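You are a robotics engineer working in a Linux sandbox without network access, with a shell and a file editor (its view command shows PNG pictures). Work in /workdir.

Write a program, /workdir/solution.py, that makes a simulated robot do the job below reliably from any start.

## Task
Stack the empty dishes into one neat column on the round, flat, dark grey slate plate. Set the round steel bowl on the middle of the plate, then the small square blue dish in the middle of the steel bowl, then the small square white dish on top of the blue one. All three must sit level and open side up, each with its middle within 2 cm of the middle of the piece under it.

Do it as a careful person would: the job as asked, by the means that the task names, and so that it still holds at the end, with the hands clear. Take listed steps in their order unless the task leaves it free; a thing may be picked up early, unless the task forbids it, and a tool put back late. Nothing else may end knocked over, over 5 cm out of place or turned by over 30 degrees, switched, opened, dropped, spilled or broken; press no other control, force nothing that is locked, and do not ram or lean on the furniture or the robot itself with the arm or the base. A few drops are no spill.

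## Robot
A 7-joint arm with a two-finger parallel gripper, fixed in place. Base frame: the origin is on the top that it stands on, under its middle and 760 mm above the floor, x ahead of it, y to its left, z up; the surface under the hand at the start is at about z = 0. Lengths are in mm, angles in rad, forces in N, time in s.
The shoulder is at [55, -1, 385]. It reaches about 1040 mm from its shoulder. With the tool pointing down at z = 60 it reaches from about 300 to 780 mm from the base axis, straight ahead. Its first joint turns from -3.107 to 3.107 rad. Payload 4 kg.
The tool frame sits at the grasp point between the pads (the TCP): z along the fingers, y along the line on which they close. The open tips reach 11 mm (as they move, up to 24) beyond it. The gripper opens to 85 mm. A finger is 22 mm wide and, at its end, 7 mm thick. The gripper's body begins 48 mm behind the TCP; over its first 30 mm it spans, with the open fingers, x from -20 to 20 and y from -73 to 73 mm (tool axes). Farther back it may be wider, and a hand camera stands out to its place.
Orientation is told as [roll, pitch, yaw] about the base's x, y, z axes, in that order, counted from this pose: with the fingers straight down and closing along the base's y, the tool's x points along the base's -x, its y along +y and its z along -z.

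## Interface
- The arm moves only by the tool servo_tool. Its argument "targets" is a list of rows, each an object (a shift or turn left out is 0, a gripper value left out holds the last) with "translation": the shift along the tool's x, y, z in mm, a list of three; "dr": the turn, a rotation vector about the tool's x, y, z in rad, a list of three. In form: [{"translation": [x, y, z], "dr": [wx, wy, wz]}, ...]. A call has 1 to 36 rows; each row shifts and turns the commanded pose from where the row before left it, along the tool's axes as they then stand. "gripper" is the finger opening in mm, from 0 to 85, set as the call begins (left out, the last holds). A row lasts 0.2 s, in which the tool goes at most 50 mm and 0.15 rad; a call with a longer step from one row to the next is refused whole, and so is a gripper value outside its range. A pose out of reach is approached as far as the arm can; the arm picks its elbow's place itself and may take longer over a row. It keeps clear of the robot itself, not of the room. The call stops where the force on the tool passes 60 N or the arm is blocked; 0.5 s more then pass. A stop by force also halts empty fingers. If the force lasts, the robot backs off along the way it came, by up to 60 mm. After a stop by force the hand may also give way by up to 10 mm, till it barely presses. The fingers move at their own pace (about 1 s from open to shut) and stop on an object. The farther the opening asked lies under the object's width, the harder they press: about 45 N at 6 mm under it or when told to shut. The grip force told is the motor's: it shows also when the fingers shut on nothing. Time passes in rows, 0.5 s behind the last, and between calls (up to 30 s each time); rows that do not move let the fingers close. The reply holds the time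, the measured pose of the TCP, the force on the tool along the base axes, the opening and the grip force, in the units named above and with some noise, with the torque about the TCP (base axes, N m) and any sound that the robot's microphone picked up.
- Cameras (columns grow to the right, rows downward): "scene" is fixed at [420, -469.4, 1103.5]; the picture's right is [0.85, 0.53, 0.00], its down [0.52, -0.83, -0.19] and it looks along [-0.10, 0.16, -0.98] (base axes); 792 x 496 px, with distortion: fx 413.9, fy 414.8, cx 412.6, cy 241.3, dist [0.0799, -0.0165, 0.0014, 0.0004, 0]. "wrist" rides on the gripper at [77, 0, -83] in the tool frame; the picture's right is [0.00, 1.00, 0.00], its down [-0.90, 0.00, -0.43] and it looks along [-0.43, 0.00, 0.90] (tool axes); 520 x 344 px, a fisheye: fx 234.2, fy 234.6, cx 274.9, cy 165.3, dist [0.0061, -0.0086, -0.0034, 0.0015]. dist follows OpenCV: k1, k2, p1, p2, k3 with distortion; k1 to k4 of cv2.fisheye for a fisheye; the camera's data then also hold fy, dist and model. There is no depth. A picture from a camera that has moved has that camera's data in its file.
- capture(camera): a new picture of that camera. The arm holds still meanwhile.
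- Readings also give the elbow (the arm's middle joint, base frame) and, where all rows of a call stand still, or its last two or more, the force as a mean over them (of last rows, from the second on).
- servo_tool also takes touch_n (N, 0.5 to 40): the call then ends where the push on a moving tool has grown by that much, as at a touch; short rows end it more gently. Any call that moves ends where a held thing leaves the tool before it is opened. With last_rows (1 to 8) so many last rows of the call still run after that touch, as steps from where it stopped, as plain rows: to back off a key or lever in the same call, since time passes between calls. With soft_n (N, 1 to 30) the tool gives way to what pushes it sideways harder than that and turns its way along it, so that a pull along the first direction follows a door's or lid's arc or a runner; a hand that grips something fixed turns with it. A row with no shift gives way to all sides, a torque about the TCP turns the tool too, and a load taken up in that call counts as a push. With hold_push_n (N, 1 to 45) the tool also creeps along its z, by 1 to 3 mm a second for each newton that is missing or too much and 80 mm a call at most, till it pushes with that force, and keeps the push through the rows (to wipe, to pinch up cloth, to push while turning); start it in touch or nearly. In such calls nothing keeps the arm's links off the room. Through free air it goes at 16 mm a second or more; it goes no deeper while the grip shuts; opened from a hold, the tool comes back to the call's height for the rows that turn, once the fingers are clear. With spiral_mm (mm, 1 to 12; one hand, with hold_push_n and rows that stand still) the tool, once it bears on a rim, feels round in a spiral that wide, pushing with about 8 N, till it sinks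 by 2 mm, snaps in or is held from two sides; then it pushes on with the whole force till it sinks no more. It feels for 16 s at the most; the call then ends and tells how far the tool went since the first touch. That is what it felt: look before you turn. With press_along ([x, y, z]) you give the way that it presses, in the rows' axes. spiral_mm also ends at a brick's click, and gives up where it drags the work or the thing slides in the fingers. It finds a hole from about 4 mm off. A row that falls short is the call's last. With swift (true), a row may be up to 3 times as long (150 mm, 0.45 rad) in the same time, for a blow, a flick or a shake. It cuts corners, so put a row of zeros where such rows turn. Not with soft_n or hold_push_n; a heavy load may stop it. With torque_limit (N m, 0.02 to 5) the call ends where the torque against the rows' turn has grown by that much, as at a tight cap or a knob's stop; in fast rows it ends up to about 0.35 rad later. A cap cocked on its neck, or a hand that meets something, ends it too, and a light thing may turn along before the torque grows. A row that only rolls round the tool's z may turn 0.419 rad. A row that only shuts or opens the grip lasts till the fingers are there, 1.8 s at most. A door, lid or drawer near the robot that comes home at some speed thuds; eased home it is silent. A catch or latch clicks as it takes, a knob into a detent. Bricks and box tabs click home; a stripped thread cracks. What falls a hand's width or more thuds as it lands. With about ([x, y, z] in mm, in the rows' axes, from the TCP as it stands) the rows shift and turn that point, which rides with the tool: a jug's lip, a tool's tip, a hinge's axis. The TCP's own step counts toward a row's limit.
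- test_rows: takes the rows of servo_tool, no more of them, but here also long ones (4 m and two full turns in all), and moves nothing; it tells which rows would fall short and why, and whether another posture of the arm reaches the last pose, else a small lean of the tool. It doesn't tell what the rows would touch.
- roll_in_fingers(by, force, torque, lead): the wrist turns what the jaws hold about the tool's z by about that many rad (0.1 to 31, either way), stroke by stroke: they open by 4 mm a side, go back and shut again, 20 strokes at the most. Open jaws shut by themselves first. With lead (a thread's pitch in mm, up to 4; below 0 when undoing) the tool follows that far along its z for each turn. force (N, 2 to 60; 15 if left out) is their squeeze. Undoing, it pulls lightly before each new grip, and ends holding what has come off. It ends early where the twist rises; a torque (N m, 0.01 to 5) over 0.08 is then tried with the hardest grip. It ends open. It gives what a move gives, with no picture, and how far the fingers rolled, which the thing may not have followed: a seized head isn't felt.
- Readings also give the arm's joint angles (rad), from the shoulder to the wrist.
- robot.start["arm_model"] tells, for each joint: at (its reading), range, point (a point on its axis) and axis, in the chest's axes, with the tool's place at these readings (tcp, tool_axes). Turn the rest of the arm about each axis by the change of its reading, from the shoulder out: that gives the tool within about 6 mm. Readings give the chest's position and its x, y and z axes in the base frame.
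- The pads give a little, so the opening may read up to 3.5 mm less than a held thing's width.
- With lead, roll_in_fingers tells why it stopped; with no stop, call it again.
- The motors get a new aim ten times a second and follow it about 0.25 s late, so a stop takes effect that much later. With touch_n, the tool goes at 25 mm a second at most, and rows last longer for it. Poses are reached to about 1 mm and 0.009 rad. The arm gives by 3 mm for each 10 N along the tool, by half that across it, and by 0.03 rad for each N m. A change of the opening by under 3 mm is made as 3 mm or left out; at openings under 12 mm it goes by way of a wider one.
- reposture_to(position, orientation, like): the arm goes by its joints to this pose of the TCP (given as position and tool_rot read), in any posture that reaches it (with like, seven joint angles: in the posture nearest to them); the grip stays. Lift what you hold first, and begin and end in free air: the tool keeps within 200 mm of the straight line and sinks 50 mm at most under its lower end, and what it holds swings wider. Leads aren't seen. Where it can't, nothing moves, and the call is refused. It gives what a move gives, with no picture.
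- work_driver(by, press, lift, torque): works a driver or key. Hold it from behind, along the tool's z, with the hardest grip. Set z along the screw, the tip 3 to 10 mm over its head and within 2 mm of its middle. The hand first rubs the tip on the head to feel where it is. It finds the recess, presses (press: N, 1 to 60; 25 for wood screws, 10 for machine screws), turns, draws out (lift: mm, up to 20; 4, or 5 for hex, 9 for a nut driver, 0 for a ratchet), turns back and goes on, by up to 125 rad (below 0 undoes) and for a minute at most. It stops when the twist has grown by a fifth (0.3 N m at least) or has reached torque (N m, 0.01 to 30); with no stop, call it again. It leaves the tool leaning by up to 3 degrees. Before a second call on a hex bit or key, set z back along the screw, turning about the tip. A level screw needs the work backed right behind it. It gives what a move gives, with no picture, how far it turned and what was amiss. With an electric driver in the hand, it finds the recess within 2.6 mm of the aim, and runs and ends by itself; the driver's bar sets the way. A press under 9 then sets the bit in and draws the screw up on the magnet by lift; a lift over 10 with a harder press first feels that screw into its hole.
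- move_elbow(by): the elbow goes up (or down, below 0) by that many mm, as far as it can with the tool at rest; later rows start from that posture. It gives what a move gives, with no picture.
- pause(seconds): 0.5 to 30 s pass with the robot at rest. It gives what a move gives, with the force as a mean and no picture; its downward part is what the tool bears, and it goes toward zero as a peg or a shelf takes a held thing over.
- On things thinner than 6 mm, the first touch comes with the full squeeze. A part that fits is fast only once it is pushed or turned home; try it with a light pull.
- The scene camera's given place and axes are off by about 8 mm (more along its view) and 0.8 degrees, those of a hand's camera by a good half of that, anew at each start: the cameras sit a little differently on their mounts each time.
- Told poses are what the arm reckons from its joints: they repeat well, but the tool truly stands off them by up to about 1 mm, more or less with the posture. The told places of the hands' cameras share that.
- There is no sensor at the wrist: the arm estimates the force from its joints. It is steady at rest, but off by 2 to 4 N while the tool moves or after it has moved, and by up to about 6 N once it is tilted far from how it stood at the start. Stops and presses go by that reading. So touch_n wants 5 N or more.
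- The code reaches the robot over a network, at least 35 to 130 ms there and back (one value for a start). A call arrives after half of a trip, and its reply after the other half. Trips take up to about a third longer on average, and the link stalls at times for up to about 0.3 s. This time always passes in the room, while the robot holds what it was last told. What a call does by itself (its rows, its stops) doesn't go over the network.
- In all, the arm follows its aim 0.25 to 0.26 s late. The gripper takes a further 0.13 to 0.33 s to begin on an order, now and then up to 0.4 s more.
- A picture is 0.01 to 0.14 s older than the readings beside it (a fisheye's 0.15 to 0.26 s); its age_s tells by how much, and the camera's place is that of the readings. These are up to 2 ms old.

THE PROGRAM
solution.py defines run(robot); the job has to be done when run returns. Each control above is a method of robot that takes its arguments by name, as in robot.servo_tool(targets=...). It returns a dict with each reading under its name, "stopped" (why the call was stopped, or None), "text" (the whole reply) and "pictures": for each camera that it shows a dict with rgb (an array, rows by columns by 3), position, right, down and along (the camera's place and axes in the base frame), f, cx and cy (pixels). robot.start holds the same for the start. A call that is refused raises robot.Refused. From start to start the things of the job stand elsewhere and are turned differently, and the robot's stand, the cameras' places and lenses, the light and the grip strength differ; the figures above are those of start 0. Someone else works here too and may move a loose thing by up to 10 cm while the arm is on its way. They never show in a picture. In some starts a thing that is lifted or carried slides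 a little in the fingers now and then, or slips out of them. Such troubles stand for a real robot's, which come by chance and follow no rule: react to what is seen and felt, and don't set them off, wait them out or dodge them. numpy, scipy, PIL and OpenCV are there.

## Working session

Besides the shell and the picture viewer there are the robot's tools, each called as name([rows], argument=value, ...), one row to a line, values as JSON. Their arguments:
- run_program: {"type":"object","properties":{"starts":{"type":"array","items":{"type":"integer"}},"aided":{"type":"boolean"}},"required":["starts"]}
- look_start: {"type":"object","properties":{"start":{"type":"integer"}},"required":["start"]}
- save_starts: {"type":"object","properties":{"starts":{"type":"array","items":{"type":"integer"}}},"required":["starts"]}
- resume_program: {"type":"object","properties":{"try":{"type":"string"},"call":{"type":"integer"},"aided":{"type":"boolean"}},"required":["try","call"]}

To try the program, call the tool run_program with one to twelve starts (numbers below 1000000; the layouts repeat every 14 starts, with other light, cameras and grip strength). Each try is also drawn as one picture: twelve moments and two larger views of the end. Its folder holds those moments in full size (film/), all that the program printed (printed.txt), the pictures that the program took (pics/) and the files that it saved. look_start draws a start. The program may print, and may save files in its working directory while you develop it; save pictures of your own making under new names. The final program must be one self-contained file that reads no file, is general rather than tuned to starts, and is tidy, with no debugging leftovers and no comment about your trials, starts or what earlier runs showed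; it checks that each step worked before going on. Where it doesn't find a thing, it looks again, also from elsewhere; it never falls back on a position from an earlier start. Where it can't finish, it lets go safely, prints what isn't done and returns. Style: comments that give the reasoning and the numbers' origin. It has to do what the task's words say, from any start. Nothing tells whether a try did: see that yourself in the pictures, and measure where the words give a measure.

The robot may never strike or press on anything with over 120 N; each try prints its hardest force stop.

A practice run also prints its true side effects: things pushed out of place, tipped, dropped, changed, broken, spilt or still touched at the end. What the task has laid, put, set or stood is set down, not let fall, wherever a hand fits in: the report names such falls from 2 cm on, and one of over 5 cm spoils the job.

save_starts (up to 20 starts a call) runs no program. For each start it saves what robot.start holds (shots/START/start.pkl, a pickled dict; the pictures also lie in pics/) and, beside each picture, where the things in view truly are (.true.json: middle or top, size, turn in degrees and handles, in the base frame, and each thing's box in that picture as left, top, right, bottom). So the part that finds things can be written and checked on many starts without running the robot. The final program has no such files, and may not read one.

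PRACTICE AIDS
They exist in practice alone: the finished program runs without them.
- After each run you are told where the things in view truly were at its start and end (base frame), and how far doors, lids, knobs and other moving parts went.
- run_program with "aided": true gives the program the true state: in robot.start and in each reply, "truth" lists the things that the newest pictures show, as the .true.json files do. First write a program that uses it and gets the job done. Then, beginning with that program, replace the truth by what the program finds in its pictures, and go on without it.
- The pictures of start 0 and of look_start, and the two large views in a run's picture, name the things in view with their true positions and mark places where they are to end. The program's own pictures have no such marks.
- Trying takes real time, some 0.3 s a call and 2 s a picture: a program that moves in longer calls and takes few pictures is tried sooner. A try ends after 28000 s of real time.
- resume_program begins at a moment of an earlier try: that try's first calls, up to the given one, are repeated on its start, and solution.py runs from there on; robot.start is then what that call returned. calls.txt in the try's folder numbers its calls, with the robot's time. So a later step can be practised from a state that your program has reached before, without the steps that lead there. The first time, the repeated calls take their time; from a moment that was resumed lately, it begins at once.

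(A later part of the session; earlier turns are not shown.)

```bash
cd /workdir/dev; ls -la; cat mk.sh; wc -l p*.py
```

```text
total 252
drwxr-xr-x 2 agent agent  4096 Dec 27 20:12 .
drwxr-xr-x 7 agent agent  4096 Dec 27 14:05 ..
-rw-r--r-- 1 agent agent  1117 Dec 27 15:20 cal.py
-rw-r--r-- 1 agent agent  1582 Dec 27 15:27 col.py
-rw-r--r-- 1 agent agent  1226 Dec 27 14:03 common.py
-rw-r--r-- 1 agent agent  1853 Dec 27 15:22 corr.pkl
-rw-r--r-- 1 agent agent   876 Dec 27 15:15 data.py
-rw-r--r-- 1 agent agent  1787 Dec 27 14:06 e1.py
-rw-r--r-- 1 agent agent  1103 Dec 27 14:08 e2.py
-rw-r--r-- 1 agent agent  1769 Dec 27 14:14 e3.py
-rw-r--r-- 1 agent agent   158 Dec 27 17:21 ed.py
-rw-r--r-- 1 agent agent  1798 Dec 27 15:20 ev1.py
-rw-r--r-- 1 agent agent  1373 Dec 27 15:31 ev2.py
-rw-r--r-- 1 agent agent  1720 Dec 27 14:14 kin0.py
-rw-r--r-- 1 agent agent   926 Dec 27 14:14 kin1.py
-rwxr-xr-x 1 agent agent   397 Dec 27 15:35 mk.sh
-rw-r--r-- 1 agent agent  3563 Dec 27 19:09 p0_head.py
-rw-r--r-- 1 agent agent 16153 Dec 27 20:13 p1_vision.py
-rw-r--r-- 1 agent agent 12435 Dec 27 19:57 p2_plan.py
-rw-r--r-- 1 agent agent  6546 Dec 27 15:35 p3_drive.py
-rw-r--r-- 1 agent agent 25544 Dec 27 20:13 p4_task.py
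-rw-r--r-- 1 agent agent 10012 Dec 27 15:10 p4_task_aided.py
-rw-r--r-- 1 agent agent  5298 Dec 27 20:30 p5_debug.py
-rw-r--r-- 1 agent agent  1757 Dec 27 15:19 prof.py
-rw-r--r-- 1 agent agent  1307 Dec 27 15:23 sc1.py
-rw-r--r-- 1 agent agent  1380 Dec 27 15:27 sc2.py
-rw-r--r-- 1 agent agent  2505 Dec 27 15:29 sc3.py
-rw-r--r-- 1 agent agent  1525 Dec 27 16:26 show.py
-rw-r--r-- 1 agent agent  2390 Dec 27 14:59 sim.py
-rw-r--r-- 1 agent agent   730 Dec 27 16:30 sv.py
-rw-r--r-- 1 agent agent   872 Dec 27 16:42 sv2.py
-rw-r--r-- 1 agent agent  2301 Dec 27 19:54 t10.py
-rw-r--r-- 1 agent agent  1183 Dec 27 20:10 t11.py
-rw-r--r-- 1 agent agent   791 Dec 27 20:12 t12.py
-rw-r--r-- 1 agent agent   301 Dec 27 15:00 t2.py
-rw-r--r-- 1 agent agent   403 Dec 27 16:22 t3.py
-rw-r--r-- 1 agent agent   588 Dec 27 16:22 t4.py
-rw-r--r-- 1 agent agent  1777 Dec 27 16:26 t5.py
-rw-r--r-- 1 agent agent  1061 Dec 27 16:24 t6.py
-rw-r--r-- 1 agent agent  1411 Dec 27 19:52 t7.py
-rw-r--r-- 1 agent agent  1316 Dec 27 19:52 t8.py
-rw-r--r-- 1 agent agent   945 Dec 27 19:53 t9.py
-rw-r--r-- 1 agent agent  1065 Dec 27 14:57 t_plan.py
-rw-r--r-- 1 agent agent  2353 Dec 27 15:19 tomo.py
-rw-r--r-- 1 agent agent   972 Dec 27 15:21 tomo2.py
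-rw-r--r-- 1 agent agent   128 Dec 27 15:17 vis.py
-rw-r--r-- 1 agent agent  2491 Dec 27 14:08 xlib.py
#!/bin/bash
# mk.sh [final | debug [fake slips]]
cd /workdir/dev
cat p0_head.py p1_vision.py p2_plan.py p3_drive.py p4_task.py > /workdir/solution.py
if [ "$1" = debug ]; then sed "s/^FAKE_SLIPS = 0/FAKE_SLIPS = ${2:-0}/" p5_debug.py >> /workdir/solution.py; fi
python -m pyflakes /workdir/solution.py 2>/dev/null; python -c "exec(open('/workdir/solution.py').read())"; wc -l /workdir/solution.py
  108 p0_head.py
  323 p1_vision.py
  240 p2_plan.py
  143 p3_drive.py
  496 p4_task.py
  204 p4_task_aided.py
  122 p5_debug.py
   34 prof.py
 1670 total
```

```bash
cd /workdir/dev; cat p0_head.py p1_vision.py
```

```text
"""Stack the steel bowl, the blue dish and the white dish on the slate plate.

Lengths are in mm and angles in rad. A pose is a 4x4 matrix in the base frame;
a thing's own frame has its origin under its middle, with z up.
"""
from collections import namedtuple
from functools import lru_cache

import cv2
import numpy as np
from scipy.spatial.transform import Rotation

# The things, as measured: half the width over the rim, the radius of its
# corners (the same for a round thing), the rim's height, the height of the
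# floor inside, and the wall's thickness and outward lean.
Shape = namedtuple("Shape", "half corner height floor wall flare")
SHAPES = {
    "plate": Shape(75.0, 75.0, 6.0, 6.0, 0.0, 0.0),
    "bowl": Shape(74.5, 74.5, 42.0, 14.0, 3.0, np.radians(21)),
    "blue": Shape(40.0, 10.0, 14.0, 4.0, 4.0, 0.0),
    "white": Shape(40.0, 10.0, 14.0, 4.0, 4.0, 0.0),
}
SQUARE = ("blue", "white")
UNDER = {"bowl": "plate", "blue": "bowl", "white": "blue"}


class Trouble(Exception):
    """A step did not work out; the text says how."""


class Lost(Trouble):
    """A thing is nowhere to be seen, so that trying again is of no use."""


# ------------------------------------------------------------------ geometry

def rot(vector):
    """Rotation matrices from rotation vectors."""
    return Rotation.from_rotvec(vector).as_matrix()


def rotvec(matrix):
    return Rotation.from_matrix(matrix).as_rotvec()


def frame(axes, origin):
    """Poses from rotation matrices and origins (either may be a stack)."""
    axes, origin = np.asarray(axes, float), np.asarray(origin, float)
    pose = np.zeros(np.broadcast_shapes(axes.shape[:-2], origin.shape[:-1]) + (4, 4))
    pose[..., :3, :3], pose[..., :3, 3], pose[..., 3, 3] = axes, origin, 1
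    return pose


def upright(origin, yaw=0.0):
    return frame(rot(np.multiply.outer(yaw, [0, 0, 1.0])), origin)


def shift(x=0.0, y=0.0, z=0.0):
    return frame(np.eye(3), [x, y, z])


def apply(pose, points):
    """Points carried along by a pose, or by each of a stack of poses."""
    return points @ np.swapaxes(pose[..., :3, :3], -1, -2) + pose[..., None, :3, 3]


def wrap(angle, period=2 * np.pi):
    return (angle + period / 2) % period - period / 2


def yaw_of(pose):
    return np.arctan2(pose[..., 1, 0], pose[..., 0, 0])


def tilt_of(pose):
    return np.arccos(np.clip(pose[..., 2, 2], -1, 1))


def apart(a, b):
    """Level distance between two poses."""
    return np.linalg.norm(a[..., :2, 3] - b[..., :2, 3], axis=-1)


def close(a, b):
    """Whether a plan made for one pose still serves for the other."""
    return apart(a, b) < 12 and np.linalg.norm(rotvec(a[:3, :3].T @ b[:3, :3])) < 0.15


def outside(xy, half, corner):
    """Signed distance from a square with round corners about the origin."""
    d = np.abs(xy) - (np.asarray(half) - corner)
    return np.linalg.norm(np.maximum(d, 0), axis=-1) + np.minimum(d.max(-1), 0) - corner


def outline(half, corner, count=96):
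    """Evenly spaced points and outward normals of such a square."""
    flat = half - corner
    quarter = 2 * flat + corner * np.pi / 2
    side, s = np.divmod((np.arange(count) + 0.5) * 4 * quarter / count, quarter)
    angle = np.clip((s - flat) / corner, 0, np.pi / 2)
    normal = np.c_[np.cos(angle), np.sin(angle), np.zeros(count)]
    point = corner * normal
    point[:, 0] += np.minimum(flat, quarter - s)
    point[:, 1] += np.minimum(flat, s)
    turn = rot(np.outer(side * np.pi / 2, [0, 0, 1]))
    return np.einsum("nij,nj->ni", turn, point), np.einsum("nij,nj->ni", turn, normal)


# -------------------------------------------------------------------- seeing

# The rings that show as sharp edges, read off pictures: half width, height, and
# the range of slopes of the line of sight (positive: from outside the wall) in
# which a ring stands out against something behind it.
DISH_RINGS = [(39.8, 13.5, -9, 0.15), (36.5, 13.5, -0.2, 9), (39.0, 4.0, 0.15, 9)]
RINGS = {
    "plate": [(75.0, 6.0, -9, 0.1), (75.0, 2.0, 0.1, 9)],
    "bowl": [(75.0, 42.0, -9, 9), (63.0, 14.5, -9, 0.2), (62.3, 9.0, 0.45, 9)],
    "blue": DISH_RINGS,
    "white": DISH_RINGS,
}
# Brightness, red against blue, and green against both, from R, G and B.
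OPPONENT = np.array([[1 / 3, 1 / 3, 1 / 3], [1, 0, -1], [-0.5, 1, -0.5]], np.float32)


@lru_cache
def ring_points(name, count):
    """Points on a thing's rings, their outward normals and their ranges of slope."""
    shape, rings = SHAPES[name], np.array(RINGS[name])
    point, normal = outline(shape.half, shape.corner, count)
    points = [point + (half - shape.half) * normal + [0, 0, z] for half, z in rings[:, :2]]
    return np.concatenate(points), np.tile(normal, (len(rings), 1)), np.repeat(rings[:, 2:], count, 0).T


def hidden_by(name, points, eye):
    """Which points a thing hides from the eye, both given in the thing's frame.

    A point inside it shows only through its opening; any other is hidden where
    its ray passes the outline of the rim or of the foot.
    """
    shape, z = SHAPES[name], points[..., 2]

    def beside(level):
        level = np.maximum(level, z)
        share = (level - z) / np.maximum(eye[..., 2] - z, 1e-3)
        xy = (points + (eye - points) * share[..., None])[..., :2]
        return outside(xy, shape.half, shape.corner) + (shape.height - level) * np.tan(shape.flare)

    top, foot = beside(shape.height), beside(0.0)
    within = (foot < -1) & (z > shape.floor - 2)
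    return (z < shape.height - 2) & np.where(within, top > -shape.wall, (top < 0.5) | (foot < -1))


def sample(image, uv):
    """Bilinear samples of an image at pixels given as complex numbers; 0 outside."""
    flat = uv.reshape(-1, uv.shape[-1])
    out = cv2.remap(image, flat.real.astype(np.float32), flat.imag.astype(np.float32), cv2.INTER_LINEAR)
    return out.reshape(uv.shape + image.shape[2:])


def edge_field(rgb, usable):
    """Thin edges as two channels: the cosine and sine of twice their direction.

    Doubling the angle makes dark-to-light and light-to-dark alike, and lets
    clutter average to nothing. An edge counts by how far it stands out from
    the slope 2 pixels aside, which drops soft shadows, and as one at the most.
    """
    smooth, light = cv2.GaussianBlur(rgb, (0, 0), 0.7), cv2.GaussianBlur(rgb, (0, 0), 5)
    slope = (cv2.Sobel(smooth, -1, 1, 0) + 1j * cv2.Sobel(smooth, -1, 0, 1)) / (8 * light)
    tensor = ((slope @ OPPONENT.T) ** 2).sum(-1) + 1e-12
    steep = np.sqrt(np.abs(tensor)).astype(np.float32)
    rows, columns = np.indices(steep.shape)
    across = np.sqrt(tensor) / steep
    aside = [sample(steep, columns + 1j * rows + step * across) for step in (1, -1, 2, -2)]
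    crest = usable & (steep >= aside[0]) & (steep >= aside[1])
    power = crest * np.maximum(steep - (aside[2] + aside[3]) / 2, 0) ** 2
    field = across ** 2 * power / (power + (0.005 + np.median(steep[usable])) ** 2)
    return np.dstack([field.real, field.imag]).astype(np.float32)


def agreement(edges, uv, normal):
    """How well the edges at pixels agree with the normals there, from -1 to 1."""
    found = sample(edges, uv)
    return found[..., 0] * (normal ** 2).real + found[..., 1] * (normal ** 2).imag


class View:
    """One picture: its camera, colours and edges."""

    def __init__(self, picture, correction=np.eye(4), tool=None, gap=0.0):
        self.lens = picture
        axes = np.column_stack([picture[key] for key in ("right", "down", "along")])
        self.told = frame(rot(rotvec(axes)), picture["position"])
        self.pose = self.told @ correction
        # In logarithms a colour cast or the light's strength is a mere offset.
        self.rgb = picture["rgb"].astype(np.float32) + 16
        self.colour = np.log(self.rgb) @ OPPONENT.T
        usable = np.ones(self.colour.shape[:2], bool) if tool is None else self.past_fingers(tool, gap)
        self.usable = usable.astype(np.float32)
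        self.edges = edge_field(self.rgb, usable)
        self.blurred = 5 * cv2.GaussianBlur(self.edges, (0, 0), 2)

    def past_fingers(self, tool, gap):
        """Pixels inside the fisheye's circle (1.12 rad) that the gripper does not cover.

        Rays are met with the plane of the fingers' near faces, x = 11 mm in the
        tool frame, on which the outline of pads and links was measured.
        """
        rows, columns = np.indices(self.colour.shape[:2])
        d = (columns - self.lens["cx"] + 1j * (rows - self.lens["cy"])) / self.lens["f"]
        level = d * np.sinc(np.abs(d) / np.pi)
        camera = np.linalg.inv(tool) @ self.pose
        rays = np.dstack([level.real, level.imag, np.cos(np.abs(d))]) @ camera[:3, :3].T
        met = camera[:3, 3] + rays * (11 - camera[0, 3]) / np.minimum(rays[..., :1], -1e-3)
        y, back = np.abs(met[..., 1]), TIP - gap ** 2 / 600 - met[..., 2]
        pads = (back > -3) & (y > gap / 3 - 5) & (y < gap / 2 + 17)
        links = (back > 33) & (y < gap / 2 + 0.9 * back)
        return (np.abs(d) < 1.09) & ~pads & ~links

    def pixels(self, points):
        """Pixels (column + 1j * row) of points in the camera's frame."""
        k, x, y, z = self.lens["dist"], points[..., 0], points[..., 1], points[..., 2]
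        if self.lens["model"] == "fisheye":
            r = np.hypot(x, y) + 1e-9
            angle = np.minimum(np.arctan2(r, z), 1.4)
            scale = angle * np.polyval([*k[::-1], 1], angle ** 2) / r
            x, y = x * scale, y * scale
        else:
            x, y = x / np.maximum(z, 1), y / np.maximum(z, 1)
            rr = x * x + y * y
            scale = np.polyval([k[4], k[1], k[0], 1], np.minimum(rr, 2))
            x, y = (x * scale + 2 * k[2] * x * y + k[3] * (rr + 2 * x * x),
                    y * scale + 2 * k[3] * x * y + k[2] * (rr + 2 * y * y))
        return self.lens["cx"] + self.lens["f"] * x + 1j * (self.lens["cy"] + self.lens["fy"] * y)

    def project(self, points):
        return self.pixels(apply(np.linalg.inv(self.pose), points))

    def shows(self, points, uv, blockers):
        """Which points are in the picture and hidden by none of blockers, a list of (name, pose)."""
        shown = sample(self.usable, uv) > 0.9
        for name, pose in blockers:
            back = np.linalg.inv(pose)
            shown &= ~hidden_by(name, apply(back, points), apply(back, self.pose[None, :3, 3]))
        return shown

    def trace(self, name, poses, blockers, count):
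        """Pixels and normals of a thing's rings at each pose, and which of them show."""
        points, normals, (least, most) = ring_points(name, count)
        world = apply(poses, points)
        uv = self.project(world)
        along = self.project(apply(poses, points + np.cross([0, 0, 1.0], normals))) - uv
        sight = apply(np.linalg.inv(poses), self.pose[None, :3, 3]) - points
        slope = (sight * normals).sum(-1) / np.maximum(sight[..., 2], 1e-3)
        shown = self.shows(world, uv, blockers) & (slope > least) & (slope < most)
        return uv, 1j * along / (np.abs(along) + 1e-9), shown


def twist(values):
    """Poses from shifts (the first three values) and rotation vectors."""
    return frame(rot(values[..., 3:]), values[..., :3])


def fit(sights, place, values, widths):
    """Pull model rings onto nearby edges; returns the values and the support.

    sights lists (view, name, blockers); place turns a stack of values into a
    stack of poses for each sight. The values are scaled so that each is
    expected within about 1, which holds those that the edges leave open. widths
    is how far (pixels) each round looks across a ring.

    The support is the share of the shown rings that lies on edges, as a
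    geometric mean over the thing's four sides: so the corner of a book, which
    matches two sides well, does not pass for a dish. It is less where little shows.
    """
    nudges = np.r_[np.zeros((1, len(values))), 1e-3 * np.eye(len(values))]
    for width in widths:
        offsets = np.linspace(-2.5, 2.5, 1 + 2 * int(5 * width)) * width
        normal_matrix, pull = np.eye(len(values)), -values
        found, counts = np.zeros(4), np.zeros(4)
        for (view, name, blockers), poses in zip(sights, place(values + nudges)):
            uv, normal, shown = view.trace(name, poses, blockers, 64)
            uv, normal = uv[:, shown[0]], normal[0, shown[0]]
            if not len(normal):
                continue
            strength = agreement(view.edges, uv[0, :, None] + offsets * normal[:, None], normal[:, None])
            strength = np.maximum(strength, 0) * np.exp(-0.5 * (offsets / width) ** 2)
            miss = strength ** 4 @ offsets / ((strength ** 4).sum(1) + 1e-9)
            slope = ((uv[1:] - uv[0]) / normal).real / 1e-3
            weight = strength.max(1) / (2 * width) ** 2
            normal_matrix += slope * weight @ slope.T
            pull = pull + slope * weight @ miss
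            side = (np.flatnonzero(shown[0]) + 8) // 16 % 4
            found += np.bincount(side, strength.max(1), 4)
            counts += np.bincount(side, minlength=4)
        values = values + np.linalg.solve(normal_matrix, pull)
    share = np.exp(counts @ np.log((found + 0.1) / (counts + 1)) / max(counts.sum(), 1))
    return values, share * counts.sum() / (counts.sum() + 30 * len(sights))


def about(pose, spread, pivot=None):
    """A placing function: pose, shifted and turned by spread in the pivot's frame."""
    pivot = pose if pivot is None else pivot
    return lambda values: pivot @ twist(values * spread) @ np.linalg.inv(pivot) @ pose


def fallen(middle):
    """A placing function for a thing that fell at middle and may lean on another.

    Its low edge rests on the table or at most some 35 mm higher, on the stack.
    """
    def place(values):
        lean = values[:, 3:5] * 0.35
        height = np.abs(values[:, 2]) * 18 + 40 * np.sin(np.linalg.norm(lean, axis=1))
        origin = np.c_[middle + values[:, :2] * 30, height]
        return frame(rot(np.c_[lean, 0 * height]), origin) @ upright([0, 0, 0], values[:, 5] * 0.6)
    return place


def locate(views, name, place, blockers=(), rounds=1, tries=600):
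    """The pose among place(values) that fits the views best, and its support.

    Scattered values are rated on blurred edges; in further rounds the best
    tenth of them is scattered again, more narrowly. The best few are fitted.
    """
    random = np.random.default_rng(0)
    values = random.normal(size=(tries, 6))
    for scatter in np.geomspace(0.4, 0.05, rounds):
        rating, poses = 0, place(values)
        for view in views:
            uv, normal, shown = view.trace(name, poses, blockers, 32)
            rating += (agreement(view.blurred, uv, normal) * shown).sum(1) / (shown.sum(1) + 10)
        best = values[np.argsort(-rating)[:tries // 10]]
        values = np.repeat(best, 10, 0) + scatter * random.normal(size=values.shape)
    fits = [fit([(view, name, blockers) for view in views], lambda v: [place(v)] * len(views),
                start, [3, 2, 2, 1.5, 1, 1, 1]) for start in [np.zeros(6), *best[:6]]]
    values, support = max(fits, key=lambda f: f[1] - 0.003 * f[0] @ f[0])
    return place(values[None])[0], support


def search(view, name, middle, reach, level=0.0):
    """Level poses within reach of middle whose rim matches edges, the best first.

    The picture is redrawn as seen from straight above at the rim's height,
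    where the rim has its true size, and compared with it at every place and turn.
    """
    shape, step = SHAPES[name], 2.5
    span = np.arange(-reach - 100, reach + 100, step)
    x, y = np.meshgrid(middle[0] + span, middle[1] + span)
    uv = view.project(np.dstack([x, y, np.full(x.shape, level + shape.height)]))
    usable = sample(view.usable, uv) > 0.99
    if not usable.any():
        return []
    edges = 2.5 * cv2.GaussianBlur(edge_field(sample(view.rgb, uv) + 1, usable), (0, 0), 1)
    yaws = np.radians(np.arange(0, 90, 6)) if name in SQUARE else [0.0]
    points, normals = outline(shape.half - shape.wall / 3, shape.corner, 160)
    size, scores = int(80 / step), []
    for yaw in yaws:
        cells = size + np.round(apply(upright([0, 0, 0], yaw), points) / step).astype(int)
        doubled = ((normals[:, 0] + 1j * normals[:, 1]) * np.exp(1j * yaw)) ** 2
        rim = np.zeros((2 * size + 1, 2 * size + 1, 2), np.float32)
        np.add.at(rim, (cells[:, 1], cells[:, 0]), np.c_[doubled.real, doubled.imag] / len(points))
        scores.append(sum(cv2.filter2D(edges[..., i], -1, rim[..., i]) for i in (0, 1)))
    score, turn = np.max(scores, 0), np.argmax(scores, 0)
    peaks = (score == cv2.dilate(score, np.ones((13, 13)))) & (score > 0.1)
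    peaks &= np.hypot(x - middle[0], y - middle[1]) < reach
    return [(score[i, j], upright([x[i, j], y[i, j], level], yaws[turn[i, j]]))
            for i, j in np.argwhere(peaks)[np.argsort(-score[peaks])]]


def colours(view, name, pose, offsets, z, blockers=()):
    """The colours that show on outlines at offsets from a thing's rim, at height z."""
    shape = SHAPES[name]
    point, normal = outline(shape.half, shape.corner, 48)
    points = apply(pose, np.concatenate([point + offset * normal + [0, 0, z] for offset in offsets]))
    uv = view.project(points)
    return sample(view.colour, uv)[view.shows(points, uv, blockers)]


def inside_colour(view, name, pose, blockers=()):
    shape = SHAPES[name]
    seen = colours(view, name, pose, shape.half * np.array([-0.1, -0.3, -0.6]), shape.floor, blockers)
    return np.median(seen, 0) if len(seen) > 10 else None


def around_colours(view, name, pose, blockers=()):
    return colours(view, name, pose, [12, 20], 0, blockers)


def palette_of(view, plate):
    """A camera's colours of the grey plate and of the top around it."""
    return inside_colour(view, "plate", plate), np.median(around_colours(view, "plate", plate), 0)


def suits(view, name, pose, palette, blockers=()):
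    """Whether the colours at a pose, as far as they show, are the thing's own.

    The plate is 0.6 darker than the top around it (in log units), and the bowl
    0.3 or more lighter than the plate. Against the plate's grey, the warmth of a
    dish's rim is about -0.25 if it is blue and +0.2 if it is white; the lamp's
    sheen only adds to it, so the lower quartile is taken.
    """
    if name in SQUARE:
        warmth = (colours(view, name, pose, [-2, -5], 12, blockers) - palette[0]) @ [0.25, 1, -2]
        return len(warmth) <= 10 or (np.quantile(warmth, 0.25) > -0.02) == (name == "white")
    inside, around = inside_colour(view, name, pose, blockers), around_colours(view, name, pose, blockers)
    if inside is None:
        return True
    if name == "plate":
        return len(around) > 10 and np.median(around[:, 0]) - inside[0] > 0.3
    return inside[0] - palette[0][0] > 0.15


def survey(view, name, palette):
    """The likeliest pose of a thing anywhere in the arm's reach, and its rating.

    Edges count most; standing on a top like that around the plate counts too,
    which sets the thing apart from look-alikes among the desk's clutter.
    """
    best = None, 0.0
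    for score, pose in search(view, name, [0, 0], 1150)[:12]:
        place = about(pose, [3, 3, 0, 0, 0, 0.05])
        values, support = fit([(view, name, ())], lambda v: [place(v)], np.zeros(6), [1.5, 1, 1])
        pose = place(values)
        around = around_colours(view, name, pose)
        if len(around) > 30 and suits(view, name, pose, palette):
            ground = np.median(around, 0) if name == "plate" else palette[1]
            alike = np.exp(-0.5 * (((around - ground) / [0.35, 0.15, 0.04]) ** 2).sum(1)).sum() / 96
            best = max(best, (pose, support + (score + alike) / 2), key=lambda b: b[1])
    return best
```

```bash
cd /workdir/dev; cat p2_plan.py p3_drive.py
```

```text
# ------------------------------------------------------------------ planning

TIP = 24.0  # the shut fingers end this far beyond the TCP
# Balls (x, y, z, radius in the tool frame) that enclose the hand: its body,
# the fingers' links, the camera, the housing above it and the box opposite.
HAND = np.array([
    [0, 0, -245, 45], [0, 0, -185, 43], [0, 0, -125, 42], [0, 0, -85, 38],
    [0, 38, -52, 23], [0, -38, -52, 23], [84, 0, -95, 22], [55, 0, -95, 16],
    [60, 30, -160, 22], [60, -30, -160, 22], [-52, 0, -100, 22]], float)
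# The robot's stand, measured in pictures: a slab that overhangs a round foot,
# and a mast with a camera head, which the first joint must not swing through.
SLAB_MIDDLE, SLAB_HALF = np.array([19.0, 44.0, 86.0]), np.array([108.0, 173.0, 15.0])
FOOT_RADIUS = 106.0
MAST, MAST_RADIUS = np.array([-55.0, 152.0]), 36.0
HEAD_MIDDLE, HEAD_HALF = np.array([-32.0, 140.0, 795.0]), np.array([36.0, 55.0, 48.0])
# Changes of bearing above this lead round the stand and over other things.
WIDE_SWING = 1.2
OVER_SLAB = 125.0  # a height at which a held thing clears the slab
# The shoulder's torque is used up by the bowl at some 950 mm from the first
# joint, so a thing is drawn in toward this distance as it is lifted.
EASY_REACH = 915.0


def finger_balls(gap):
    """Balls along both fingers at an opening, in the tool frame."""
    return np.array([[x, side * (gap / 2 + r - 2), z, r] for side in (1, -1)
                     for x in (6, -6) for z, r in ((TIP - 6, 6), (2, 7), (-16, 11))], float)


def stand_distance(points):
    slab, head = outside(points - SLAB_MIDDLE, SLAB_HALF, 0), outside(points - HEAD_MIDDLE, HEAD_HALF, 0)
    foot = np.maximum(np.linalg.norm(points[..., :2], axis=-1) - FOOT_RADIUS,
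                      points[..., 2] - SLAB_MIDDLE[2])
    mast = np.linalg.norm(points[..., :2] - MAST, axis=-1) - MAST_RADIUS
    mast = np.maximum(mast, SLAB_MIDDLE[2] - points[..., 2])
    return np.minimum.reduce([slab, foot, mast, head])


def thing_distance(points, name, pose):
    """Distance from a thing as a solid block; for the bowl, from its wall alone."""
    shape = SHAPES[name]
    local = (points - pose[:3, 3]) @ pose[:3, :3]
    above = local[..., 2] - shape.height
    side = outside(local[..., :2], shape.half, shape.corner)
    if name == "bowl":
        side = side - np.minimum(above, 0) * np.tan(shape.flare)
        side = np.abs(side + shape.wall / 2) - shape.wall / 2
    return np.where((side > 0) & (above > 0), np.hypot(side, above), np.maximum(side, above))


class Arm:
    """The arm's kinematics; every method works on a stack of postures."""

    def __init__(self, start):
        model = start["arm_model"]
        chest = frame(np.transpose(start["chest axes"]), start["chest position"])
        self.at = np.array(model["at"])
        self.low, self.high = np.array(model["range"]).T
        self.points = apply(chest, np.array(model["point"]))
        axes = np.array(model["axis"]) @ chest[:3, :3].T
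        self.axes = axes / np.linalg.norm(axes, axis=1, keepdims=True)
        self.tool = chest @ frame(rot(rotvec(np.transpose(model["tool_axes"]))), model["tcp"])
        self.pivot = self.points[0, :2]
        self.hand_length = np.linalg.norm(self.tool[:3, 3] - self.points[5])

    def forward(self, q):
        """The joints' points and axes and the tool's pose."""
        turn, offset = np.tile(np.eye(3), (len(q), 1, 1)), np.zeros((len(q), 3))
        points, axes = np.empty((len(q), 7, 3)), np.empty((len(q), 7, 3))
        for j in range(7):
            points[:, j], axes[:, j] = turn @ self.points[j] + offset, turn @ self.axes[j]
            turn = turn @ rot(np.outer(q[:, j] - self.at[j], self.axes[j]))
            offset = points[:, j] - turn @ self.points[j]
        return points, axes, frame(turn, offset) @ self.tool

    def bearing(self, xy):
        """Angle about the first joint, with its jump placed at the mast."""
        d, mast = xy - self.pivot, MAST - self.pivot
        back = np.arctan2(mast[1], mast[0]) - np.pi
        return back + wrap(np.arctan2(d[..., 1], d[..., 0]) - back)

    def solve(self, poses, q, steps, settle=0.0):
        """Damped least squares from q on; returns the postures and their misses.

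        The spare freedom keeps joints off their ends and, with settle, the
        elbow up. A radian counts as 300 mm, the length of the hand.
        """
        for step in range(steps + 1):
            points, axes, tool = self.forward(q)
            error = np.c_[(poses[:, :3, 3] - tool[:, :3, 3]) / 300,
                          rotvec(poses[:, :3, :3] @ np.swapaxes(tool[:, :3, :3], 1, 2))]
            if step == steps:
                return q, 300 * np.linalg.norm(error, axis=1)
            jac_t = np.concatenate([np.cross(axes, tool[:, None, :3, 3] - points) / 300, axes], 2)
            jac = np.swapaxes(jac_t, 1, 2)
            pull = 0.15 * (np.exp((self.low - q) / 0.2) - np.exp((q - self.high) / 0.2))
            pull[:, 3] = 0
            pull[:, [2, 4]] -= settle * q[:, [2, 4]] * [1, 0.15]
            pull *= step < steps - 2
            error = error - np.einsum("nij,nj->ni", jac, pull)
            dq = pull + (jac_t @ np.linalg.solve(jac @ jac_t + 2e-4 * np.eye(6), error[..., None]))[..., 0]
            dq /= np.maximum(1, np.abs(dq).max(1, keepdims=True) / 0.3)
            q = np.clip(q + dq, self.low + 0.03, self.high - 0.03)

    def natural(self, poses):
        """Elbow-up postures for tool poses, and their misses."""
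        wrist = poses[:, :3, 3] - self.hand_length * poses[:, :3, 2]
        bearing = self.bearing(wrist[:, :2])
        q = np.tile([0, 0.7, 0, 1.7, 0, 0.7, 0.0], (len(poses), 1))
        q[:, 0] = np.maximum(bearing, self.low[0] + 0.3)
        q[:, 6] = wrap(yaw_of(poses) - bearing)
        q, _ = self.solve(poses, q, 24, settle=0.3)
        return self.solve(poses, q, 6)

    def track(self, paths, q):
        """Postures along paths (path, step, 4, 4) that begin at q, and the worst misses."""
        q = np.broadcast_to(q, (len(paths), 7))
        postures, worst = [], np.zeros(len(paths))
        for step in range(paths.shape[1]):
            q, miss = self.solve(paths[:, step], q, 4)
            postures.append(q)
            worst = np.maximum(worst, miss)
        return np.stack(postures, 1), worst

    def clearance(self, q, gap, things):
        """Least distance of arm and hand from the table, the stand and things.

        things lists (name, pose). The fingers work within millimetres of them
        and of the table, so they are given 8 mm of credit.
        """
        points, axes, tool = self.forward(q)
        share = np.linspace(0.25, 1, 4)[:, None]
        shoulder, elbow, wrist = (points[:, j, None] for j in (1, 3, 5))
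        fingers = finger_balls(gap)
        balls = np.concatenate([
            shoulder + share[1:] * (elbow - shoulder), elbow + share * (wrist - elbow),
            wrist + axes[:, 5, None] * [[45], [-45]],
            apply(tool, np.r_[HAND, fingers][:, :3])], 1)
        radii = np.r_[[55] * 3, [48] * 6, HAND[:, 3], fingers[:, 3]]
        credit = np.r_[np.zeros(len(radii) - len(fingers)), np.full(len(fingers), 8.0)]
        room = np.minimum(stand_distance(balls), balls[..., 2] + 3 * credit)
        column = np.linalg.norm(balls[:, 4:, :2] - self.pivot, axis=-1) - 50
        room[:, 4:] = np.minimum(room[:, 4:], np.maximum(column, balls[:, 4:, 2] - shoulder[..., 2] - 50))
        for name, pose in things:
            room = np.minimum(room, thing_distance(balls, name, pose) + credit)
        return (room - radii).min(1)

    def strain(self, q, room):
        """Cost of postures: joints near their ends, a swung-out elbow, little room."""
        margin = np.minimum(q - self.low, self.high - q)
        scale = np.array([0.2, 0.15, 0.3, 0.1, 0.3, 0.15, 0.4])
        cost = 6 * np.exp(-margin / scale).sum(1) + 0.3 * q[:, 2] ** 2 + 0.1 * q[:, 4] ** 2
        return np.where(room > 6, cost + 6 * np.exp(-np.maximum(room, 0) / 10), np.inf)

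    def rate(self, poses, gap, things):
        """Natural postures for tool poses and their costs (infinite: no way)."""
        q, miss = self.natural(poses)
        cost = self.strain(q, self.clearance(q, gap, things))
        return q, np.where(miss < 1, cost, np.inf)


def pinch(shape, roll, side):
    """Tool pose, in a thing's frame, that pinches its wall on the +x side.

    The pads lie flat on the wall, so the thing hangs level. They may be rolled
    on it, which leans the hand along the wall for reach; side (+1 or -1) tells
    which finger is outside. The pads' (22 mm wide) lowest corner comes within
    0.6 mm of the floor, since a low wall offers little to hold, and the patch
    they cover is centred on the wall.
    """
    sin, cos = np.sin(shape.flare), np.cos(shape.flare)
    normal, down = side * np.array([cos, 0, -sin]), np.array([-sin, 0, -cos])
    axes = np.c_[np.cross(normal, down), normal, down] @ rot([0, roll, 0])
    bite = 0.4 * (shape.height - shape.floor)
    height = shape.floor + 0.6 + (bite * np.cos(roll) + 11 * abs(np.sin(roll))) * cos
    radius = shape.half - shape.wall / 2 - (shape.height - height) * sin / cos
    return frame(axes, np.array([radius, 0, height]) - (TIP - bite) * axes[:, 2])


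def up_wall(name, grip, length):
    """A grip (the tool's pose in a thing's frame) drawn up along the pinched wall."""
    flare, pads = SHAPES[name].flare, (grip @ shift(z=TIP - 4))[:2, 3]
    return shift(*(length * np.sin(flare) * pads / np.linalg.norm(pads)), length * np.cos(flare)) @ grip


def line(a, b, count):
    """Poses from a (left out) to b; both may be stacks. Steps are the last stack axis."""
    a, b = np.broadcast_arrays(a, b)
    turn = rotvec(np.swapaxes(a[..., :3, :3], -1, -2) @ b[..., :3, :3])
    return np.stack([frame(a[..., :3, :3] @ rot(s * turn), (1 - s) * a[..., :3, 3] + s * b[..., :3, 3])
                     for s in np.arange(1, count + 1) / count], -3)


def girth(name):
    """Radius of the circle that holds a thing."""
    shape = SHAPES[name]
    return (shape.half - shape.corner) * np.sqrt(2) + shape.corner


def lift_off(arm, name, pose, things):
    """A thing's poses on a first small lift: in from afar, or out from under slab or bowl."""
    middle = pose[:2, 3]
    reach = np.linalg.norm(middle - arm.pivot)
    out = (arm.pivot - middle) / reach * np.clip(reach - EASY_REACH, 0, 40)
    corner = SLAB_MIDDLE[:2] + np.clip(middle - SLAB_MIDDLE[:2], -SLAB_HALF[:2], SLAB_HALF[:2])
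    roofs = [(corner, 12.0)] + [(other[:2, 3], girth(kind) + 5) for kind, other in things
                                if kind == "bowl" and apart(pose, other) > girth(kind)]
    for point, radius in roofs:
        distance = max(np.linalg.norm(middle - point), 1e-6)
        out += (middle - point) / distance * max(0.0, girth(name) + radius - distance)
    return np.array([shift(z=5) @ pose, shift(*out, 18) @ pose])


def carry_places(arm, name, start, goal, things, least):
    """Places for a held thing from over start to over goal.

    They follow a low arc about the first joint, so that a slip is a short fall,
    but pass over other things by 12 mm more than the thing can slide down in the
    fingers: its wall's height. On a wide swing the arc keeps to 270 mm (clear of
    the stand, short of the desk's things) and to a height above the stand's slab.
    """
    clear = SHAPES[name].height - SHAPES[name].floor + 12
    ends = np.array([start[:2, 3], goal[:2, 3]])
    radius, bearing = np.linalg.norm(ends - arm.pivot, axis=1), arm.bearing(ends)
    swing = abs(bearing[1] - bearing[0])
    s = np.linspace(0, 1, 48 if swing > WIDE_SWING else 24)
    r, b = np.interp(s, [0, 1], radius), np.interp(s, [0, 1], bearing)
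    height = np.full(len(s), max(least, goal[2, 3] + clear + 2))
    if swing > WIDE_SWING:
        r += (270 - r) * np.minimum(1, swing * np.minimum(s, 1 - s) / 0.4)
        height[np.minimum(s, 1 - s) * swing > 0.3] = OVER_SLAB
    places = arm.pivot + r[:, None] * np.c_[np.cos(b), np.sin(b)]
    for kind, pose in things:
        gap = np.linalg.norm(places - pose[:2, 3], axis=1) - girth(kind) - girth(name) - 10
        top = pose[2, 3] + SHAPES[kind].height + girth(kind) * np.sin(tilt_of(pose))
        height = np.maximum(height, top + clear - np.maximum(gap, 0))
    height = (height - np.linalg.norm(places - places[:, None], axis=-1)).max(1)
    return np.c_[places, height]


# -------------------------------------------------------------------- moving

TOOL_DOWN = np.diag([-1.0, 1.0, -1.0])
STILL = {"translation": [0, 0, 0], "dr": [0, 0, 0]}
# Largest step (mm, rad) in a row of 0.2 s: with an empty hand, with a load,
# close to other things, and when feeling for a touch.
BRISK, GENTLE, SLOW, CREEP = (45.0, 0.14), (24.0, 0.09), (12.0, 0.05), (4.0, 0.03)


class Driver:
    """Moves the arm along planned poses and checks that it got there."""

    def __init__(self, robot):
        self.robot, self.arm = robot, Arm(robot.start)
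        self.heading = np.zeros(3)  # the way the hand went when it was last stopped
        self.note(robot.start)

    def note(self, reply):
        axes = Rotation.from_euler("xyz", reply["tool_rot"]).as_matrix() @ TOOL_DOWN
        self.pose = frame(axes, reply["position"])
        self.q = np.array(reply["joint angles"])
        self.gap = reply["finger_gap"]
        return reply["stopped"]

    def rows(self, poses):
        steps = np.linalg.inv(np.concatenate([[self.pose], poses[:-1]])) @ poses
        return [{"translation": s[:3, 3].tolist(), "dr": rotvec(s[:3, :3]).tolist()} for s in steps]

    def legs(self, poses, pace):
        """Evenly timed poses along a path, in legs of one call that start and end softly."""
        poses = np.concatenate([[self.pose], np.reshape(poses, (-1, 4, 4))])
        steps = np.linalg.inv(poses[:-1]) @ poses[1:]
        turns = rotvec(steps[:, :3, :3])
        spans = 1e-6 + np.maximum(np.linalg.norm(steps[:, :3, 3], axis=1) / pace[0],
                                  np.linalg.norm(turns, axis=1) / pace[1])
        clock = np.r_[0, np.cumsum(spans)]
        count = int(np.ceil(1.3 * clock[-1] / 33))
        rows = int(np.ceil(1.3 * clock[-1] / count))
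        u = np.arange(1, rows + 1) / rows
        u -= 0.3 * np.sin(2 * np.pi * u) / (2 * np.pi)
        for leg in range(count):
            time = (leg + u) * clock[-1] / count
            i = np.clip(np.searchsorted(clock, time) - 1, 0, len(spans) - 1)
            part = ((time - clock[i]) / spans[i])[:, None]
            yield poses[i] @ frame(rot(part * turns[i]), part * steps[i, :3, 3])

    def can_follow(self, poses):
        """Ask the robot whether its own choice of postures gets along a path."""
        picks = np.unique(np.linspace(0, len(poses) - 1, 30).round().astype(int))
        return "short" not in self.robot.test_rows(targets=self.rows(poses[picks]))["text"]

    def follow(self, poses, pace, **options):
        """Go along poses. Two still rows let the hand settle for a picture."""
        for leg in list(self.legs(poses, pace)):
            stopped = self.note(self.robot.servo_tool(targets=self.rows(leg) + [STILL] * 2, **options))
            if stopped:
                way = np.gradient(np.concatenate([leg[:1], leg])[:, :3, 3], axis=0)[1:]
                way = way[np.argmin(np.linalg.norm(leg[:, :3, 3] - self.pose[:3, 3], axis=1))]
                self.heading = way / GENTLE[0]
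                raise Trouble(stopped)
            miss = np.linalg.inv(self.pose) @ leg[-1]
            if np.linalg.norm(miss[:3, 3]) > 6 or np.linalg.norm(rotvec(miss[:3, :3])) > 0.05:
                raise Trouble("the arm fell short of a pose")

    def feel(self, goal, force, slack=2.0):
        """Creep to goal, stopping at a touch; returns how far from goal it ended.

        The force reading drifts in motion, so a touch more than slack short of
        the goal is tried once more: only a real one comes again.
        """
        self.heading = np.zeros(3)
        for _ in range(2):
            for leg in list(self.legs(goal, CREEP)):
                stopped = self.note(self.robot.servo_tool(targets=self.rows(leg), touch_n=force))
                if stopped:
                    break
            short = np.linalg.norm(goal[:3, 3] - self.pose[:3, 3])
            if short < slack or "left the tool" in str(stopped):
                break
        return short

    def grip(self, gap):
        self.note(self.robot.servo_tool(targets=[STILL], gripper=gap))

    def holding(self):
        """Whether a wall is between the shut fingers: 3 to 5 mm, against 0 on nothing."""
        return 1.2 < self.gap < 10

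    def reposture(self, q):
        pose = self.arm.forward(q[None])[2][0]
        angles = Rotation.from_matrix(pose[:3, :3] @ TOOL_DOWN).as_euler("xyz")
        try:
            stopped = self.note(self.robot.reposture_to(
                position=pose[:3, 3].tolist(), orientation=angles.tolist(), like=q.tolist()))
        except self.robot.Refused as refusal:
            raise Trouble(str(refusal))
        if stopped:
            raise Trouble(stopped)

    def travel(self, goal, gap, things):
        """Take the empty hand to the posture goal, clear of the stand and things.

        The way is straight in the joints, which also unwinds the wrist: direct
        if there is room, else raised at both ends, and on a wide swing with the
        arm tucked in high and close to the stand.
        """
        arm, ends = self.arm, np.array([self.q, goal])
        poses = arm.forward(ends)[2]
        lifted = poses.copy()
        lifted[:, 2, 3] = np.maximum(poses[:, 2, 3], 220)
        raised = arm.solve(lifted, ends, 12)[0]
        tucked = np.array([[q[0], 0.1, 0, 2.1, 0, 0.95, q[6]] for q in ends])
        ways = [[], list(raised), [raised[0], *tucked, raised[1]]]
        if abs(ends[1, 0] - ends[0, 0]) > WIDE_SWING:
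            ways = ways[2:]
        best = None
        for vias in ways:
            stops = [ends[0], *vias, ends[1]]
            path = np.concatenate([np.linspace(a, b, 2 + int(np.abs(b - a).max() / 0.06))[1:]
                                   for a, b in zip(stops, stops[1:])])
            room = arm.clearance(path, gap, things)
            spare = room.min() - min(30, room[0] - 3, room[-1] - 3)
            if best is None or spare > best[0]:
                best = spare, path, room.min()
            if spare >= 0:
                break
        spare, path, room = best
        if room < 3 and spare < -10:
            raise Trouble("no clear way for the arm")
        poses = arm.forward(path)[2]
        if self.can_follow(poses):
            self.follow(poses, BRISK, gripper=gap)
        else:
            self.grip(gap)
            for q in path[::-8][::-1]:
                self.reposture(q)
        # The robot picks its elbow itself; set it right where it has strayed.
        if np.abs(self.q - goal)[[0, 2, 6]].max() > 0.7:
            self.reposture(goal)
```

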